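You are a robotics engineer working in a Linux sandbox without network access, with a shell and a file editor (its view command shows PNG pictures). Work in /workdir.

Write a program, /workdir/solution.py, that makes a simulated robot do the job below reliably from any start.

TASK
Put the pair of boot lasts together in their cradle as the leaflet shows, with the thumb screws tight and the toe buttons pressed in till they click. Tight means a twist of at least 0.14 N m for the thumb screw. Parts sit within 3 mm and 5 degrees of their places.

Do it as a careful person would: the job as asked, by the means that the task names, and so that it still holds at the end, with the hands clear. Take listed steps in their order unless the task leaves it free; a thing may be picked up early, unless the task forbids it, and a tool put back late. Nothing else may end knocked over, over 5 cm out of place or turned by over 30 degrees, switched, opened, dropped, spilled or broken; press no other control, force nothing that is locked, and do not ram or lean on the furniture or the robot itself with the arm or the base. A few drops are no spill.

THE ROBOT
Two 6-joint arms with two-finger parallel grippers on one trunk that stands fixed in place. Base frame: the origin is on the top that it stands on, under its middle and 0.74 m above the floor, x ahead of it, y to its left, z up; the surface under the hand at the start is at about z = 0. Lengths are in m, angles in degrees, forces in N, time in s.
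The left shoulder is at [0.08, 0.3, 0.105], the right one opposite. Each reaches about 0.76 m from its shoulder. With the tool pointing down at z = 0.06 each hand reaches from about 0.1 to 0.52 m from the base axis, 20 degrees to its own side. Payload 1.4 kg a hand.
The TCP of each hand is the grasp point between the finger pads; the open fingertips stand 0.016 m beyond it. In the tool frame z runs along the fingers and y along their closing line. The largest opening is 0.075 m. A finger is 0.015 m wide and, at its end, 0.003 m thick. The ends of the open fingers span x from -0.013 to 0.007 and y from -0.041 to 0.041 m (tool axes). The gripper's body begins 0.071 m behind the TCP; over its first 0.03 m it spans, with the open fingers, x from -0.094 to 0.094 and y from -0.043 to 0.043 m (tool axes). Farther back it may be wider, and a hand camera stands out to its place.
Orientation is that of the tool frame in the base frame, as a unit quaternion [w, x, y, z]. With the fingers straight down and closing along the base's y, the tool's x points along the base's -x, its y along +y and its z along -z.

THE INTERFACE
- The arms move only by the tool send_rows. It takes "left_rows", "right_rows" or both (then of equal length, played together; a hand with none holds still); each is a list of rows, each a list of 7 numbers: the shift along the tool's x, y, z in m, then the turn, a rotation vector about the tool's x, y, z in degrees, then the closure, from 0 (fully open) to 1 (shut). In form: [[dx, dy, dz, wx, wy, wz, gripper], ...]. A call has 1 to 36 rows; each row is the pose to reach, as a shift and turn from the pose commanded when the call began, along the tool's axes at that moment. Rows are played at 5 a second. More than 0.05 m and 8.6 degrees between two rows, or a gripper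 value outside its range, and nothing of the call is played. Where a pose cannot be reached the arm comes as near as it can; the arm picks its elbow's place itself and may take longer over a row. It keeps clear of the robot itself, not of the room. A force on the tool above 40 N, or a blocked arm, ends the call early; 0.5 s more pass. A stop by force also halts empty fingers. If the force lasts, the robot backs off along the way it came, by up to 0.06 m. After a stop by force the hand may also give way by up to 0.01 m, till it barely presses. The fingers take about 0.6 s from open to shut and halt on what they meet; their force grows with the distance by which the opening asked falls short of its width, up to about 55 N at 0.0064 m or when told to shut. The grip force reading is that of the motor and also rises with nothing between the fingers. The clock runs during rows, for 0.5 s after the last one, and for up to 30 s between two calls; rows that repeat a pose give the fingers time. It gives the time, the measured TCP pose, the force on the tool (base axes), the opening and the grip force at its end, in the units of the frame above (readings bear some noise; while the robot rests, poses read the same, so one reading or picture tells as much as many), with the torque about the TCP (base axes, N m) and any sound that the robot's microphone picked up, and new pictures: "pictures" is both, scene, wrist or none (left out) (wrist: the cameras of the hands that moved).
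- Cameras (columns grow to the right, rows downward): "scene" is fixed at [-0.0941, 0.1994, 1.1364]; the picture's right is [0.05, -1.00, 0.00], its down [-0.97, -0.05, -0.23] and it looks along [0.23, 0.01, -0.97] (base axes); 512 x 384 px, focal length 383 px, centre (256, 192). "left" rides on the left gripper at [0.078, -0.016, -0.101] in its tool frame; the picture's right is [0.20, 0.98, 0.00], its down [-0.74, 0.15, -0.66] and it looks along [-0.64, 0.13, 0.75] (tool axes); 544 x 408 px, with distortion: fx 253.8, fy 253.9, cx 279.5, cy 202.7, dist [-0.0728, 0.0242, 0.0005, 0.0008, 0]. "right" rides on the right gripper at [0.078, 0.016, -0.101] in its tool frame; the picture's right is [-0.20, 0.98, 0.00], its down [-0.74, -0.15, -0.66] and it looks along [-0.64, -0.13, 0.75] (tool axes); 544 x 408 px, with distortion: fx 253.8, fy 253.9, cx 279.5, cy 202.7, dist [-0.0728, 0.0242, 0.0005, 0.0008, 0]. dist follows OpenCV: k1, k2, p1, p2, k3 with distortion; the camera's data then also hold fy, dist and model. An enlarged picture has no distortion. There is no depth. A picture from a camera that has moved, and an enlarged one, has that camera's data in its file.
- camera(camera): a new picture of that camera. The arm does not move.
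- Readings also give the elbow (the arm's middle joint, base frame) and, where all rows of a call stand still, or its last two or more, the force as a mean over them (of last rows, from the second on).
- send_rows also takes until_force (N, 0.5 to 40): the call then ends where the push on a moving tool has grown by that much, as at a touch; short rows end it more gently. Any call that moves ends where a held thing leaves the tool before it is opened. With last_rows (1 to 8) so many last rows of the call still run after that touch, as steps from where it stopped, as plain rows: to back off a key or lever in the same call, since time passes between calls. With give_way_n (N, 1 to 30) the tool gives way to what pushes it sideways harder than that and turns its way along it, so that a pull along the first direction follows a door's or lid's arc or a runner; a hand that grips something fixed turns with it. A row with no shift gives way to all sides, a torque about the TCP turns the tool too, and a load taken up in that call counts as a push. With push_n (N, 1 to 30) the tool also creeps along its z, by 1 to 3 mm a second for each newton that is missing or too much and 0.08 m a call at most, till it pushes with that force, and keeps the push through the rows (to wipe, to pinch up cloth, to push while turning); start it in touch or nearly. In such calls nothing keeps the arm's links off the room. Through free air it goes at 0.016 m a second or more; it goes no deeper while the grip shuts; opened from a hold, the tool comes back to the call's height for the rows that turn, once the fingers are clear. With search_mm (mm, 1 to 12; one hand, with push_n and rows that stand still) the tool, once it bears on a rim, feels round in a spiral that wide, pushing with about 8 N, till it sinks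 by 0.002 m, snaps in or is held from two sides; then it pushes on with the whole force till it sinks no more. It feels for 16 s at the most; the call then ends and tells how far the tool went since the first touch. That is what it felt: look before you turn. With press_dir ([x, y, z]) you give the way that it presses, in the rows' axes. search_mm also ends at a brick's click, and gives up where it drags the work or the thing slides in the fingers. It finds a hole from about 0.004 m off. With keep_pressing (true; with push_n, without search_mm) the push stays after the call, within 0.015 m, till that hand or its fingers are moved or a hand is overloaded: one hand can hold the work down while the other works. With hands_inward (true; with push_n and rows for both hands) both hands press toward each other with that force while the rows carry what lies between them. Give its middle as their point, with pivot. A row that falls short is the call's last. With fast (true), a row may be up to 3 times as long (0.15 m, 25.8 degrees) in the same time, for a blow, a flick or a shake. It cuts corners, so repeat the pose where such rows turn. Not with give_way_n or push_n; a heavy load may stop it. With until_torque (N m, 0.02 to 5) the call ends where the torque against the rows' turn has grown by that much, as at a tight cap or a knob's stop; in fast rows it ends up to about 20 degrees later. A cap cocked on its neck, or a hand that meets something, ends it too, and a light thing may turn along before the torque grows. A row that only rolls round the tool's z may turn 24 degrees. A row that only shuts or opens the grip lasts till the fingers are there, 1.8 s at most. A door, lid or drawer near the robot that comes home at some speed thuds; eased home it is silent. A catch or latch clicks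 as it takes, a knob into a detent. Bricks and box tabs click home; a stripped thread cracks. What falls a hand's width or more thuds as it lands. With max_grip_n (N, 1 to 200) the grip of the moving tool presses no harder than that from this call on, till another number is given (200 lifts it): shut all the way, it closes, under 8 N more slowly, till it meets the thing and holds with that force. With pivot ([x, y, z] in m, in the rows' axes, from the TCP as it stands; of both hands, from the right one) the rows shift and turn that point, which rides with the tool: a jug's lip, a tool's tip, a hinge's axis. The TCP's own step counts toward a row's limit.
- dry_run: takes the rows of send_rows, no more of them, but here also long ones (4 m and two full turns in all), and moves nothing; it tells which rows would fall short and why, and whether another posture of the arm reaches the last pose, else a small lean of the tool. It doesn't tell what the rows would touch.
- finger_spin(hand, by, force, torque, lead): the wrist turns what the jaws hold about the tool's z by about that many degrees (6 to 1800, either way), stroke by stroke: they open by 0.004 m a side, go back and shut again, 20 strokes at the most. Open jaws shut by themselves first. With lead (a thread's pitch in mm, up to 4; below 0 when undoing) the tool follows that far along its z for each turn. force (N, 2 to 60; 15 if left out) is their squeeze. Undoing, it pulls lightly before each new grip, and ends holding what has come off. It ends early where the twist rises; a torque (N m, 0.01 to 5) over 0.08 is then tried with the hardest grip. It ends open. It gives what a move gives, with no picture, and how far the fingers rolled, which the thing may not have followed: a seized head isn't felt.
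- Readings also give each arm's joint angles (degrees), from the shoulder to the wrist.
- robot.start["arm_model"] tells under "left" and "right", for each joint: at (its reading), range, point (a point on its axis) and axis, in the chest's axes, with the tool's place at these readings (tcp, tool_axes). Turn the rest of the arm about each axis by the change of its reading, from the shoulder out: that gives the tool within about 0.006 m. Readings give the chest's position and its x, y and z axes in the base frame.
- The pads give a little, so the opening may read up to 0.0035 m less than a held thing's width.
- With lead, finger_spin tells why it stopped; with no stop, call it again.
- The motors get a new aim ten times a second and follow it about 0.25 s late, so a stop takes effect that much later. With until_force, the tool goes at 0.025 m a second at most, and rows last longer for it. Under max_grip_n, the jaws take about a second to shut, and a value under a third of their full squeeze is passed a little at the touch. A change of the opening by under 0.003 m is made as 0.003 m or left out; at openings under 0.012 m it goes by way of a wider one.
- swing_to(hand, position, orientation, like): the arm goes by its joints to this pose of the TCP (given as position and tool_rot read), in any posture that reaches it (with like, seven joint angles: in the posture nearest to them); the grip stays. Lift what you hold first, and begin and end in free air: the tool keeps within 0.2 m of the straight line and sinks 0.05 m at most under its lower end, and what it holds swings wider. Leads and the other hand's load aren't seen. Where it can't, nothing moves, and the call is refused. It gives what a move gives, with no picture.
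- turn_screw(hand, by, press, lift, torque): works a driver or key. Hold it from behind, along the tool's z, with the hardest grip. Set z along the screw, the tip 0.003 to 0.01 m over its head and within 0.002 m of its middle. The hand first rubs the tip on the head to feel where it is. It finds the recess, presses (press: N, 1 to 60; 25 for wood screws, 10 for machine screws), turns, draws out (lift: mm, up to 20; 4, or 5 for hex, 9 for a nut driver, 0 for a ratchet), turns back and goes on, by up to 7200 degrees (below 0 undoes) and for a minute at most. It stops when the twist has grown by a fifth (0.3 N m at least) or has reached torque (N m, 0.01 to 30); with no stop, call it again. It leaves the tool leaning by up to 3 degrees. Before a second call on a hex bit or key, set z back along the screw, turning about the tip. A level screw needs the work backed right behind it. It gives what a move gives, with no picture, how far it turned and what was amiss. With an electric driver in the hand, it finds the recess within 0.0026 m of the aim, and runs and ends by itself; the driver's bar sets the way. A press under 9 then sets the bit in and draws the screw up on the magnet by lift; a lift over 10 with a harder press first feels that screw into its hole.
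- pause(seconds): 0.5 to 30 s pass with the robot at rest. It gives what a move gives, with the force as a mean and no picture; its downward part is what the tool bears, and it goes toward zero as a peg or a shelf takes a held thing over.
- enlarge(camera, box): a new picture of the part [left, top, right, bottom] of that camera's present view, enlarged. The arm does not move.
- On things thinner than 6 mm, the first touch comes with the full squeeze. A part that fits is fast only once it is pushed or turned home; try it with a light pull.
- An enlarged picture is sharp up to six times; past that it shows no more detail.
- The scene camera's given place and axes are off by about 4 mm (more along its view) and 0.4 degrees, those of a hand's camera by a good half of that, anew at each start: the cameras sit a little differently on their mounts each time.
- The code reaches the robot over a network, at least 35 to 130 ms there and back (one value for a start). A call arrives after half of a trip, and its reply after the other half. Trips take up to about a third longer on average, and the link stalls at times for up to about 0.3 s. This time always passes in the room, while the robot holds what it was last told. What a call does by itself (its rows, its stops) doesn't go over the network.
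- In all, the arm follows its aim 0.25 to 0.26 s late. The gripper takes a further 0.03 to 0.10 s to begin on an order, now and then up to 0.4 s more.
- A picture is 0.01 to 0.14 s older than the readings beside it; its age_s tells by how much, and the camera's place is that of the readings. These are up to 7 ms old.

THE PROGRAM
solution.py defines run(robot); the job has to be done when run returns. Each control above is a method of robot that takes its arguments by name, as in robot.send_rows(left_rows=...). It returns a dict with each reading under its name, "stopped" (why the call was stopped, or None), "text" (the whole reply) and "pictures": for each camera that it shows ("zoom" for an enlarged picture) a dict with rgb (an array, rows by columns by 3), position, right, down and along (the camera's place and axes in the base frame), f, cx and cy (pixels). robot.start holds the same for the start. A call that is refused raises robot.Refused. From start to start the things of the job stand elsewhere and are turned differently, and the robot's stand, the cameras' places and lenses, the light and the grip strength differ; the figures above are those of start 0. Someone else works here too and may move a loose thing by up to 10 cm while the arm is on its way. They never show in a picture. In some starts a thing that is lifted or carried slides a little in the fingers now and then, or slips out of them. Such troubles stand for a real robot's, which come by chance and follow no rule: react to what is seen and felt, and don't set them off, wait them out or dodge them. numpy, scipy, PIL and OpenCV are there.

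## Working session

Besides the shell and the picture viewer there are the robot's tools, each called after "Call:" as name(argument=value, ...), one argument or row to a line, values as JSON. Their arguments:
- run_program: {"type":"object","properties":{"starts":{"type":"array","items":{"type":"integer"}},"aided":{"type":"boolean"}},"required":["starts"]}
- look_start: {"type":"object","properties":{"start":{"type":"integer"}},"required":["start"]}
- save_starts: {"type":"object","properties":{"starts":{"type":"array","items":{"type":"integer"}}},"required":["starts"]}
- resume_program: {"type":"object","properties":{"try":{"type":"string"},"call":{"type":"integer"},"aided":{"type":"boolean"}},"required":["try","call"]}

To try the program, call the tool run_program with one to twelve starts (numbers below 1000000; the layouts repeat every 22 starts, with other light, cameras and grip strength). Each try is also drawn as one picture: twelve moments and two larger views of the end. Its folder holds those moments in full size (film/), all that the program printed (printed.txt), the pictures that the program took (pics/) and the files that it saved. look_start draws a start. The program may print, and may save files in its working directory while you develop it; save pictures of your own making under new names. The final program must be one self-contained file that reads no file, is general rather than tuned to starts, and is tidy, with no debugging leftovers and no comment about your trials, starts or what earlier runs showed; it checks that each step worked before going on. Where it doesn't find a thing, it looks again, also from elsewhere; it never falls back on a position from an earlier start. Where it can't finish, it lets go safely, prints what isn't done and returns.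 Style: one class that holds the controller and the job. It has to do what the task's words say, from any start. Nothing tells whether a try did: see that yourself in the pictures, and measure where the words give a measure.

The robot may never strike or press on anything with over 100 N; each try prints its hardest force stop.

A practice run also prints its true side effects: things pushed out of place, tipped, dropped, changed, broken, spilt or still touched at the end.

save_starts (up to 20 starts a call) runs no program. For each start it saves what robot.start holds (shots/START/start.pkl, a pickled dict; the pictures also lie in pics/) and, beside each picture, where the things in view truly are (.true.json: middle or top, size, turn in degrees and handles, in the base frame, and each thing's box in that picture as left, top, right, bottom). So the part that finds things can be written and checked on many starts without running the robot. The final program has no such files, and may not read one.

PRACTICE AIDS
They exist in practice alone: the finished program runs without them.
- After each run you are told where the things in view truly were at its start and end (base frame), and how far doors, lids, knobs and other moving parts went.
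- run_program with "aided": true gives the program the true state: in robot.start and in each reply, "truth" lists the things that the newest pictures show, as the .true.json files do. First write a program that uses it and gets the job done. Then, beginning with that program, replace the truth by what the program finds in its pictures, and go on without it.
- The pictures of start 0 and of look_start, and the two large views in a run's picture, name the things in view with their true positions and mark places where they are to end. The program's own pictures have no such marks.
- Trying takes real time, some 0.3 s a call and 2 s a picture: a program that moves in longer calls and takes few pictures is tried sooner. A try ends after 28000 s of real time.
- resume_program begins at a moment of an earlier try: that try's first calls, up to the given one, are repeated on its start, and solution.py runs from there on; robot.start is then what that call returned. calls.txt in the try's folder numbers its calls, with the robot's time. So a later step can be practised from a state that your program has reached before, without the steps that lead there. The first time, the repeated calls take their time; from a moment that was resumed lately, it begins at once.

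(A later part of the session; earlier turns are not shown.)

```bash
cd /workdir; ls; wc -l src/*.py; ls dev; ls runs | tail -20
```

```text
__pycache__
dev
kin_test.py
pics
runs
shots
solution.py
src
start0
tmp
tools_montage.py
   186 src/a_kin.py
   282 src/b_shapes.py
   285 src/c_vision.py
    90 src/c_wgrasp.py
   242 src/d_state.py
   234 src/e_motion.py
   375 src/f_search.py
   118 src/g_plan.py
   381 src/h_handle.py
   157 src/i_job.py
  2350 total
base.py
c.py
cal1.pkl
cal1.py
cal2.py
cal3.pkl
cal3.py
data.py
e.py
e1.py
e2.py
e3.py
e4.py
e5.py
e6.py
e7.py
ed.py
fit1.pkl
fit1.py
g1.py
g2.py
g3.py
g4.py
kin.py
l.sh
lay.py
lib.py
mk.sh
mock.py
rec.py
shapes.py
show.py
t.py
t10.py
t11.py
t12.py
t13.py
t14.py
t2.py
t3.py
t4.py
t5.py
t6.py
t7.py
t8.py
t9.py
tm.py
tm2.py
tr.py
v.py
vis0.py
x1.py
x2.py
x3.py
x4.py
x5.py
x6.py
x7.py
x8.py
x9.py
021_start9
022_start1
022_start18
022_start2
022_start3
023_start1
023_start18
023_start2
023_start3
024_start3
025_start0
025_start2
025_start5
025_start6
026_start2
026_start5
027_start0
027_start17
027_start2
027_start5
```

```bash
cd /workdir/src; cat a_kin.py b_shapes.py
```

```text
"""Assemble a pair of boot lasts in their cradle.

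The hand cameras find the parts by fitting edge models to the pictures. The same fits feed a Kalman filter that
learns how the arms truly stand, so that every grasp and every fit is aimed by sight. Lengths are in metres and
joint angles in degrees, except in the tables of shapes, which are in millimetres. Poses are 4 x 4 matrices.
"""
import re
from types import SimpleNamespace as Record

import cv2
import numpy as np
from scipy.spatial import cKDTree
from scipy.spatial.transform import Rotation

MM = 1e-3
DEGREE = np.pi / 180

# ---------------------------------------------------------------------------------------------------- geometry

X, Y, Z = range(3)


def pose(rotation=np.eye(3), position=(0, 0, 0)):
    position = np.asarray(position, float)
    out = np.zeros(np.broadcast_shapes(rotation.shape[:-2], position.shape[:-1]) + (4, 4))
    out[..., :3, :3], out[..., :3, 3], out[..., 3, 3] = rotation, position, 1
    return out


def shift(x, y, z):
    return pose(position=np.stack(np.broadcast_arrays(x, y, z), -1))


def turn(axis, degrees):
    angle = np.radians(np.asarray(degrees, float))
    i, j = (axis + 1) % 3, (axis + 2) % 3
    out = np.zeros(angle.shape + (4, 4))
    out[..., axis, axis] = out[..., 3, 3] = 1
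    out[..., i, i] = out[..., j, j] = np.cos(angle)
    out[..., j, i], out[..., i, j] = np.sin(angle), -np.sin(angle)
    return out


def inverse(frame):
    back = np.swapaxes(frame[..., :3, :3], -1, -2)
    return pose(back, -(back @ frame[..., :3, 3:])[..., 0])


def apply(frame, points):
    """Points (n x 3) carried by one pose, or by each of a stack of poses."""
    return points @ np.swapaxes(frame[..., :3, :3], -1, -2) + frame[..., None, :3, 3]


def norm(vectors):
    return np.linalg.norm(vectors, axis=-1)


def unit(vectors):
    return vectors / (norm(vectors)[..., None] + 1e-15)


def rotation_vector(frame):
    return Rotation.from_matrix(frame[..., :3, :3]).as_rotvec()


def unwound(vectors):
    """A series of rotation vectors that starts near zero, made to run on smoothly past half a turn."""
    series = [np.zeros(3)]
    for vector in vectors:
        choices = vector + unit(vector) * 2 * np.pi * np.arange(-1, 2)[:, None]
        series.append(choices[norm(choices - series[-1]).argmin()])
    return np.array(series[1:])


def from_twist(twist):
    return pose(Rotation.from_rotvec(twist[..., 3:]).as_matrix(), twist[..., :3])


def to_twist(frame):
    return np.concatenate([frame[..., :3, 3], rotation_vector(frame)], -1)


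def twist_map(frame):
    """The matrix that takes a small twist given in a frame to the twist in that frame's parent."""
    out = np.kron(np.eye(2), frame[:3, :3])
    out[:3, 3:] = np.cross(frame[:3, 3], frame[:3, :3].T).T
    return out


def blend(start, end, shares):
    """Poses on the straight way from one pose to another."""
    return start @ from_twist(np.multiply.outer(shares, to_twist(inverse(start) @ end)))


def level(frame, height):
    """The upright pose at that height with the same place and heading."""
    return shift(*frame[:2, 3], height) @ turn(Z, np.degrees(np.arctan2(frame[1, 0], frame[0, 0])))


def spread(lengths, angles):
    """Covariance of a twist from its standard deviations in millimetres and degrees."""
    return np.diag(np.r_[np.broadcast_to(lengths, 3) * MM, np.broadcast_to(angles, 3) * DEGREE] ** 2)


def grid(*axes):
    return np.stack(np.meshgrid(*axes, indexing='ij'), -1).reshape(-1, len(axes))


def thin(points, cell):
    """One point for each cube of the given size."""
    keys = np.round(points / cell).astype(np.int64) @ [1 << 40, 1 << 20, 1]
    return points[np.unique(keys, return_index=True)[1]]


# -------------------------------------------------------------------------------------------------- the robot

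SIDES = {'left': 1, 'right': -1}
LOWEST = np.array([-148., -88, 2, -88, 2, -118])
HIGHEST = np.array([173., 118, 175, 88, 178, 118])
DOWN = np.diag([-1., 1, -1, 1])
WRIST_TO_TCP = np.array([0.044, 0, 0.1663])
FULL_OPENING = 0.075


def shoulder(side):
    return np.array([0.06, 0.3 * side, 0.105])


def links(side, q, foot=np.eye(4)):
    """Frames of the six links, each at its joint, and of the tool; q may be a stack of postures."""
    q = np.asarray(q, float)
    steps = (shift(*shoulder(side)) @ turn(Z, -side * q[..., 0]), shift(0.02, 0, 0) @ turn(Y, q[..., 1]),
             shift(0, 0, 0.264) @ turn(Y, q[..., 2] - 90), shift(0.245, 0, 0.06) @ turn(Y, q[..., 3] - 90),
             shift(0, 0, -0.074) @ turn(X, side * (q[..., 4] - 90)), turn(Z, side * q[..., 5]),
             DOWN @ shift(*WRIST_TO_TCP))
    frames = [foot @ steps[0]]
    for step in steps[1:]:
        frames.append(frames[-1] @ step)
    return frames


def tool_pose(side, q, foot=np.eye(4)):
    return links(side, q, foot)[-1]


def joint_lines(side, frames):
    """A point on each joint's axis, and that axis."""
    axes = [sign * frame[..., :3, axis] for frame, axis, sign in zip(frames, (Z, Y, Y, Y, X, Z),
                                                                   (-side, 1, 1, 1, side, side))]
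    return np.stack([frame[..., :3, 3] for frame in frames[:6]], -2), np.stack(axes, -2)


def weight_torques(side, q):
    """Rough torque of the arm's own weight about each joint, in N m."""
    frames = links(side, q)
    points, axes = joint_lines(side, frames)
    masses = np.array([0, 1.3, 1.0, 0.45, 0.4, 0.6])
    ends = np.concatenate([points[..., 1:, :], apply(frames[5], np.array([[0, 0, -0.14]]))], -2)
    beyond = np.triu(np.ones((6, 6))) * masses
    levers = beyond @ ((points + ends) / 2) - beyond.sum(1)[:, None] * points
    return np.sum(axes * np.cross(levers, [0, 0, -9.81]), -1)


def posture(side, tool):
    """Joint angles, elbow up, for a tool pose or a stack of them; NaN where the arm is too short."""
    wrist = tool[..., :3, 3] - tool[..., :3, :3] @ WRIST_TO_TCP - shoulder(side)
    yaw = np.degrees(np.arctan2(wrist[..., 1], wrist[..., 0]))
    local = turn(Z, -yaw) @ tool @ DOWN
    roll = np.degrees(np.arcsin(np.clip(-local[..., 1, 2], -1, 1)))
    pitch = np.arctan2(local[..., 0, 2], local[..., 2, 2])
    spin = np.degrees(np.arctan2(local[..., 1, 0], local[..., 1, 1]))
    out = np.hypot(wrist[..., 0], wrist[..., 1]) - 0.02 + 0.074 * np.sin(pitch)
    up = wrist[..., 2] + 0.074 * np.cos(pitch)
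    upper, lower, span = 0.264, np.hypot(0.245, 0.06), np.hypot(out, up)
    with np.errstate(invalid='ignore'):
        lean = np.arctan2(out, up) - np.arccos((upper ** 2 + span ** 2 - lower ** 2) / (2 * upper * span))
        bend = np.pi + np.arctan2(0.06, 0.245) - np.arccos((upper ** 2 + lower ** 2 - span ** 2) / (2 * upper * lower))
    return np.stack([-side * yaw, lean / DEGREE, bend / DEGREE, (pitch - lean - bend) / DEGREE + 180,
                     90 + side * roll, side * spin], -1)


def camera_mount(side):
    along = unit(np.array([-0.6433, 0.1333 * side, 0.7539]))
    right = np.array([0.2028 * side, 0.9792, 0])
    right = unit(right - along * (right @ along))
    return pose(np.c_[right, np.cross(along, right), along], [0.078, -0.0163 * side, -0.1005])


# ----------------------------------------------------------------------------------------------------- shapes

# Cross-sections of the left last: distance from the heel, height, then the left and the right flank at LEVELS.
LEVELS = np.array([0, 0.07, 0.18, 0.32, 0.48, 0.64, 0.78, 0.9, 0.97, 1])
SECTIONS = np.array("""
      0.0 45.9    4.2   4.3   4.4   4.3   4.0   3.5   3.0   2.5   2.1   1.9
                 -4.2  -4.3  -4.3  -4.2  -3.8  -3.3  -2.8  -2.3  -2.0  -1.7
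      3.8 77.4   12.8  13.4  13.8  13.6  12.5  10.8   9.1   7.5   6.5   5.9
                -12.6 -13.3 -13.7 -13.4 -12.3 -10.7  -9.0  -7.4  -6.4  -5.9
     15.0 98.0   23.1  24.4  25.0  24.5  22.9  20.1  17.1  14.3  12.3  11.1
                -23.0 -24.3 -25.0 -24.5 -22.8 -20.0 -17.0 -14.3 -12.3 -11.1
     35.0 98.0   28.5  30.4  31.2  30.6  28.4  25.0  21.1  17.7  15.3  13.8
                -28.3 -30.2 -31.0 -30.4 -28.2 -24.8 -21.0 -17.6 -15.2 -13.7
     60.6 98.0   29.3  31.2  32.1  31.4  29.2  25.7  21.8  18.2  15.8  14.2
                -28.4 -30.3 -31.0 -30.4 -28.1 -24.7 -21.1 -17.7 -15.4 -13.7
     88.2 98.0   30.3  32.4  33.3  32.8  30.3  26.7  22.5  19.0  16.5  14.7
                -27.4 -29.3 -30.1 -29.7 -27.5 -24.1 -20.4 -17.2 -14.9 -13.3
    103.3 98.0   32.6  34.3  35.4  34.9  32.4  28.3  24.1  20.2  17.5  15.7
                -27.1 -28.8 -30.1 -29.7 -27.5 -23.8 -20.1 -16.8 -14.6 -13.3
    115.1 97.9   34.4  36.5  37.3  36.5  34.0  29.9  25.4  21.4  18.5  16.6
                -27.2 -29.3 -30.1 -29.6 -27.5 -24.2 -20.5 -17.2 -14.9 -13.3
    137.0 84.7   38.7  40.6  41.1  40.4  37.9  34.4  29.3  24.3  20.4  17.9
                -30.6 -32.5 -33.0 -32.4 -30.4 -27.6 -23.4 -19.3 -16.2 -14.2
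    155.1 72.8   43.1  44.8  45.3  44.4  41.8  37.8  32.8  26.6  21.2  17.7
                -36.1 -37.6 -38.1 -37.4 -35.3 -31.9 -27.5 -22.0 -17.3 -14.4
    171.2 61.9   45.1  46.6  47.1  46.3  43.9  40.1  34.7  27.2  20.1  15.3
                -41.1 -42.6 -42.9 -42.2 -40.0 -36.5 -31.7 -24.7 -18.2 -13.8
    190.6 49.3   44.1  45.5  45.9  45.3  43.1  39.8  34.4  26.6  18.8  14.0
                -45.4 -46.7 -47.0 -46.3 -44.0 -40.3 -34.9 -27.5 -20.0 -15.6
    215.5 39.2   40.3  41.5  41.9  41.3  39.5  36.4  31.8  24.9  17.9  13.8
                -44.1 -45.5 -45.9 -45.2 -43.1 -39.7 -34.7 -27.5 -20.2 -15.8
    240.2 33.3   31.7  32.7  33.0  32.6  31.1  28.7  25.2  19.8  14.4  11.2
                -38.6 -39.6 -40.0 -39.4 -37.6 -34.6 -30.5 -24.4 -18.3 -14.5
    257.3 28.7   20.8  21.6  21.8  21.6  20.6  18.8  16.4  12.5   8.5   6.2
                -28.9 -29.6 -29.7 -29.3 -28.0 -25.7 -22.5 -17.8 -13.2 -10.3
    267.1 22.0   10.8  11.1  11.3  11.2  10.6   9.7   8.4   6.4   4.3   3.2
                -16.9 -17.2 -17.2 -16.9 -16.0 -14.5 -12.7  -9.9  -7.2  -5.5
    270.3 16.3    3.5   3.4   3.3   3.1   2.9   2.6   2.1   1.6   1.1   0.9
                 -5.5  -5.3  -4.9  -4.5  -4.0  -3.3  -2.4  -1.3  -0.4   0.2
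""".split(), float).reshape(-1, 22)
DECK, CROWN, WALL, SLOT, JOINT, STEP = 50, 98, 88.2, 115, 137, 171.2
BORE, SCREW_HOLE, DOWEL, SOCKET, SOCKET_FLOOR = 37, 101, (153.3, 1.9), 220.3, 34.3

# Where each part's origin lies in the finished last.
ORIGINS = {'fore': (192, 0, 0), 'heel': (66, 0, 0), 'instep': (126, 0, DECK), 'screw': (SCREW_HOLE, 0, CROWN + 6),
           'thimble': (BORE, 0, CROWN + 4), 'button': (SOCKET, 0, SOCKET_FLOOR + 6)}
BLOCKS = ('fore', 'heel', 'instep')

# The cradle: half its length and width, its heights, one pocket's outline and where a last's heel lies in it.
PLATE, PLATE_TOP, POCKET_FLOOR = np.array([148, 120]), 12, 5
POCKET = np.array([
    (-135.3, 52), (-131.5, 39.5), (-122, 27), (-104.5, 17), (-80, 11.3), (-55, 10), (-35, 14.3), (-20, 18.7),
    (-2, 23.7), (20, 26.7), (48, 26.7), (75, 26), (100, 25.7), (120.5, 31.7), (132, 43), (136, 52.5), (136, 63),
    (132, 72.5), (120.5, 83.5), (100, 89.5), (75, 90.5), (48, 91.7), (20, 95.7), (-2, 99.5), (-20, 103.3),
    (-35, 105.3), (-55, 104.3), (-80, 100.3), (-104.5, 91.5), (-122, 80), (-131.5, 70), (-135.3, 62)])
HEEL_IN_CRADLE = (135.3, 58)

# Turned parts: radius and height from the tip up, with the origin in the middle of the head.
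PROFILES = {'screw': [(2.2, -59), (2.9, -58), (2.9, -6), (10.2, -6), (11, -5.2), (11, 5), (10, 6)],
            'thimble': [(6, -38), (7, -37), (7, -4), (10.5, -4), (10.5, 3.3), (9.8, 4)],
            'button': [(2.8, -13), (3.8, -12), (3.8, -6), (7, -6), (7, 4), (5, 6)]}
THIMBLE_BORE = 5.2


def circle(x, y, z, radius, corners=20):
    angles = np.arange(corners) * 2 * np.pi / corners
    return np.c_[x + radius * np.cos(angles), y + radius * np.sin(angles), np.broadcast_to(z, corners)]


def rectangle(x0, x1, y0, y1, z):
    return np.array([(x0, y0, z), (x1, y0, z), (x1, y1, z), (x0, y1, z)], float)


def closed(line):
    return np.r_[line, line[:1]]


def flank(along, side, low=0.0, high=CROWN):
    row = np.array([np.interp(along, SECTIONS[:, 0], column) for column in SECTIONS.T])
    heights = low + LEVELS * (min(high, row[1]) - low)
    widths = np.interp(heights, LEVELS * row[1], row[2:12] if side > 0 else row[12:])
    return np.c_[np.full(len(LEVELS), along), widths, heights]


def loft(stations, low=0.0, high=CROWN):
    return np.array([np.r_[flank(along, 1, low, high), flank(along, -1, low, high)[::-1]] for along in stations])


def ridges(rings, columns=(0, 9, 10, 19)):
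    return [rings[:, column] for column in columns]


def heel_model():
    back, front = loft(SECTIONS[:6, 0]), loft([WALL, SLOT], high=DECK)
    skins = [back, front]
    lines = ridges(back, (0, 19)) + ridges(back[2:], (9, 10)) + ridges(front) + [
        back[2, 9:11], back[0, [0, 19]], closed(loft([WALL], DECK)[0]), closed(circle(BORE, 0, CROWN, 7.4)),
        closed(circle(SCREW_HOLE, 0, DECK, 3.3, 12)), closed(rectangle(SLOT, SLOT, -13.5, 13.5, DECK)[1:3])]
    for side in (1, -1):
        outer = [flank(along, side, high=DECK) for along in (SLOT, JOINT)]
        cheek = np.array([np.r_[edge, edge[::-1] * [1, 0, 1] + [0, side * width, 0]]
                          for edge, width in zip(outer, (13.5, 7.95))])
        skins.append(cheek)
        lines += ridges(cheek) + [closed(cheek[1]), cheek[0, [10, 19]]]
    return skins, lines


def instep_model():
    body = loft([WALL + 0.1, *SECTIONS[6:10, 0], STEP - 0.5], low=DECK)
    return [body], ridges(body, (0, 19)) + ridges(body[:3], (9, 10)) + [
        closed(body[0]), closed(body[-1]), closed(circle(SCREW_HOLE, 0, CROWN, 3.6, 12))]


def fore_model():
    deck, toe = loft([JOINT + 0.1, SECTIONS[9, 0], STEP], high=DECK), loft(SECTIONS[10:, 0])
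    tenon = np.array([[(JOINT, neck, z), (end, wide, z), (end, -wide, z), (JOINT, -neck, z)] for z, end, neck, wide in
                      ((0, 115.1, 7.5, 13), (44.3, 115.1, 7.5, 13), (48.9, 116.9, 5.7, 10.8))])
    dowel = np.array([circle(*DOWEL, z, radius, 10) for z, radius in ((DECK, 3.2), (56.3, 3.2), (59.9, 2.2))])
    rim = circle(SOCKET, 0, 0, 11)
    rim[:, 2] = np.interp(rim[:, 0], SECTIONS[:, 0], SECTIONS[:, 1]) + 0.6
    return [deck, toe, tenon, dowel], ridges(deck) + ridges(toe, (0, 19)) + ridges(tenon, range(4)) + [
        closed(deck[0]), toe[-1, [0, 19]], closed(loft([STEP], DECK)[0]), tenon[0], tenon[2], closed(dowel[2]),
        closed(rim)]


def turned_model(kind):
    body = np.array([circle(0, 0, z, radius) for radius, z in PROFILES[kind]])
    rims = (0, 3, -1)
    bore = [closed(circle(0, 0, body[-1, 0, 2], THIMBLE_BORE))] if kind == 'thimble' else []
    return [body], [closed(body[i]) for i in rims] + bore


def triangles_of(rings):
    """Outward triangles of a closed skin over a stack of rings."""
    after = np.roll(rings, -1, 1)
    faces = [np.stack([rings[:-1], after[:-1], after[1:]], -2), np.stack([rings[:-1], after[1:], rings[1:]], -2)]
    for cap in (rings[0, ::-1], rings[-1]):
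        faces.append(np.stack([np.broadcast_to(cap[0], cap[2:].shape), cap[1:-1], cap[2:]], -2))
    faces = np.concatenate([face.reshape(-1, 3, 3) for face in faces])
    return faces if np.linalg.det(faces - rings.mean((0, 1))).sum() > 0 else faces[:, ::-1]


def normals_of(triangles):
    return unit(np.cross(triangles[:, 1] - triangles[:, 0], triangles[:, 2] - triangles[:, 0]))


def segments_of(lines):
    return np.concatenate([np.stack([line[:-1], line[1:]], 1) for line in lines])


def surface_points(triangles, cell):
    weights = grid(np.linspace(0, 1, 16), np.linspace(0, 1, 16))
    weights = np.c_[weights, 1 - weights.sum(1)][weights.sum(1) < 1.001]
    return thin((weights @ triangles).reshape(-1, 3), cell)


def solid(skins, lines):
    """A shape with its triangles, its sharp edges, and its smooth edges with the normals on either side."""
    smooth, between = [], []
    for rings in skins:
        count = (len(rings) - 1) * rings.shape[1]
        facing = normals_of(triangles_of(rings))
        facing = unit(facing[:count] + facing[count:2 * count]).reshape(len(rings) - 1, -1, 3)
        smooth += [np.stack([rings[:-1], rings[1:]], -2), np.stack([rings[1:-1], np.roll(rings[1:-1], -1, 1)], -2)]
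        between += [np.stack([facing, np.roll(facing, 1, 1)], -2), np.stack([facing[:-1], facing[1:]], -2)]
    triangles = np.concatenate([triangles_of(rings) for rings in skins])
    points = surface_points(triangles, 3.5 * MM)
    return Record(triangles=triangles, sharp=segments_of(lines), points=points, sparse=thin(points, 12 * MM),
                  smooth=np.concatenate([edges.reshape(-1, 2, 3) for edges in smooth]),
                  between=np.concatenate([pairs.reshape(-1, 2, 3) for pairs in between]))


def part_shape(kind, side=1):
    """The shape of a part; a block of the last has its origin in the middle of its sole and x toward the toe."""
    if kind in PROFILES:
        (skins, lines), origin = turned_model(kind), 0
    else:
        skins, lines = {'heel': heel_model, 'fore': fore_model, 'instep': instep_model}[kind]()
        origin = ORIGINS[kind]
    return solid(*([(piece - origin) * [MM, side * MM, MM] for piece in pieces] for pieces in (skins, lines)))


def cradle_relief():
    """Heights of the cradle's half, millimetre by millimetre, with a border of table."""
    relief = np.full((PLATE[1] + 2, 2 * PLATE[0] + 3), PLATE_TOP, np.uint8)
    relief[-1] = relief[:, [0, -1]] = 0
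    return cv2.fillPoly(relief, [np.int32(np.round(POCKET + [PLATE[0] + 1, 0]))], POCKET_FLOOR) * MM


RELIEF = cradle_relief()


def cradle_heights(places):
    """Height of the cradle or the table at places given in the cradle's frame."""
    rows, columns = np.abs(places[..., 1]) / MM + 0.5, places[..., 0] / MM + PLATE[0] + 1.5
    return RELIEF[np.minimum(rows.astype(int), len(RELIEF) - 1), columns.astype(int).clip(0, RELIEF.shape[1] - 1)]


def cradle_shape():
    (x, y), top = PLATE * MM, PLATE_TOP * MM
    slab = np.array([rectangle(-x, x, -y, y, z) for z in (0, POCKET_FLOOR * MM)])
    rims = [rectangle(-x, x, -y, y, top)]
    rims += [np.c_[POCKET[::-side] * [MM, side * MM], np.full(len(POCKET), top)] for side in (1, -1)]
    upper = segments_of([closed(rim) for rim in rims])
    lower = upper.copy()
    lower[:4, :, 2], lower[4:, :, 2] = 0, POCKET_FLOOR * MM
    places = grid(np.linspace(-x, x, 75), np.linspace(-y, y, 61))
    points = np.c_[places, cradle_heights(places)]
    return Record(triangles=triangles_of(slab), upper=upper, lower=lower, points=points, sparse=thin(points, 0.02),
                  outward=unit(np.cross(upper[:, 1] - upper[:, 0], [0, 0, 1])))


def gripper_triangles(opening):
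    """The fingers and the gripper's body in the tool frame, as far as they block the hand's camera."""
    half = opening / MM / 2
    finger = np.array([rectangle(back, front, half - 0.5, half + thickness, z) for z, back, front, thickness in (
        (17, -5, 8, 4), (-14, -40, 9, 14), (-45, -80, 10, 24), (-71, -92, 10, 29))])
    body = np.array([rectangle(-92, 18, -half - 38, half + 38, z) for z in (-70, -100)])
    return np.concatenate([triangles_of(rings * MM) for rings in (finger, finger * [1, -1, 1], body)])


def hand_spheres(side, opening):
    """Spheres (x, y, z, radius) in the tool frame that cover the hand and its camera."""
    half = opening / MM / 2
    rows = ((14, 2, (-2, 1.5, 5)), (9, 3, (4, -2, -8)), (2, 4, (3, -6, -15)), (-8, 6, (1, -12, -24)),
            (-20, 8, (-1, -18, -36)), (-34, 11, (-4, -28, -52)), (-48, 10, (-80,)), (-58, 14, (-7, -40, -76)))
    fingers = [(x, sign * (half + radius), z, radius) for z, radius, xs in rows for x in xs for sign in (1, -1)]
    body = [(x, y, -86, 22) for x in (-12, -44, -74) for y in (-25, 25)]
    return np.array(fingers + body + [(-44, 0, -120, 37), (85, -16 * side, -108, 21), (40, -8 * side, -115, 14)]) * MM


def leeway(spheres):
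    """The gap that the hand's spheres need: the farther from the fingertips, the less sure their place."""
    return 0.5 * MM + 0.035 * norm(spheres[:, :3] - [0, 0, 0.012])


# Spheres that stand for the blocks where they may hide something.
BULK = {'heel': np.array([(-30, 0, 30, 38), (-10, 0, 70, 36), (35, 0, 25, 38)]) * MM,
        'fore': np.array([(-25, 0, 18, 44), (25, 0, 8, 42)]) * MM, 'instep': np.array([(-8, 0, 14, 38)]) * MM}

# Spheres that cover the upper arm, the forearm and the wrist, by link.
ARM_SPHERES = {1: np.array([(0, 0, z, 44) for z in (140, 200, 264)]) * MM,
               2: np.array([(x, 0, 60, radius) for x, radius in ((45, 45), (115, 33), (180, 33), (245, 42))]) * MM,
               3: np.array([(0, 0, -74, 40), (52, 0, -65, 36)]) * MM}


def sphere_points(spheres):
    directions = unit(grid(*[np.linspace(-1, 1, 6)] * 3))
    return thin((spheres[:, None, :3] + spheres[:, None, 3:] * directions).reshape(-1, 3), 8 * MM)


def stand_points():
    """The feet of the two arms and the camera post between them."""
    spheres = [(-0.27 * z, 0, z, 0.03) for z in np.arange(0.1, 0.7, 0.025)]
    spheres += [(0, 0, z, 0.047) for z in (0, 0.025, 0.05, 0.07)]
    spheres += [(0.06, 0.3 * side, z, 0.04) for side in (1, -1) for z in (0, 0.025, 0.05, 0.08, 0.105)]
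    plates = [grid(np.linspace(0.024, 0.096, 13), side * np.linspace(0.2, 0.4, 34), [0.003]) for side in (1, -1)]
    return np.concatenate([sphere_points(np.array(spheres))] + plates)


def segment_distance(points, start, end):
    along = np.subtract(end, start)
    return norm(points - start - np.clip((points - start) @ along / (along @ along), 0, 1)[..., None] * along)


# The robot keeps a stouter hand than the true one off its own body; these spheres stand for it.
GUARDED = np.array([(1, -2, 4, 23), (-19, -2, -28, 32), (-18, 1, -74, 53), (-65, -1, -76, 53), (-44, 0, -163, 46),
                    (89, -20, -111, 25), (18, -4, -78, 25)]) * MM


def guard_gap(q):
    """Roughly how far either hand may still go toward its shoulder, its foot, the post or its upper arm."""
    frames = links(1, q)
    centres = apply(frames[-1], GUARDED[:, :3])
    distances = [segment_distance(centres, (0.06, 0.3, 0), (0.06, 0.3, 0.103)) - 0.05,
                 norm((np.abs(centres - [0.059, 0.3, 0]) - [0.024, 0.096, 0.046]).clip(0)),
                 segment_distance(centres, (0.013, 0, 0), (-0.177, 0, 0.7)) - 0.013,
                 segment_distance(centres, (0, 0, 0), (0, 0, 0.047)) - 0.035,
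                 segment_distance(apply(inverse(frames[1]), centres), (0, 0, 0), (0, 0, 0.264)) - 0.028]
    return (np.min(distances, 0) - GUARDED[:, 3]).min(-1)
```

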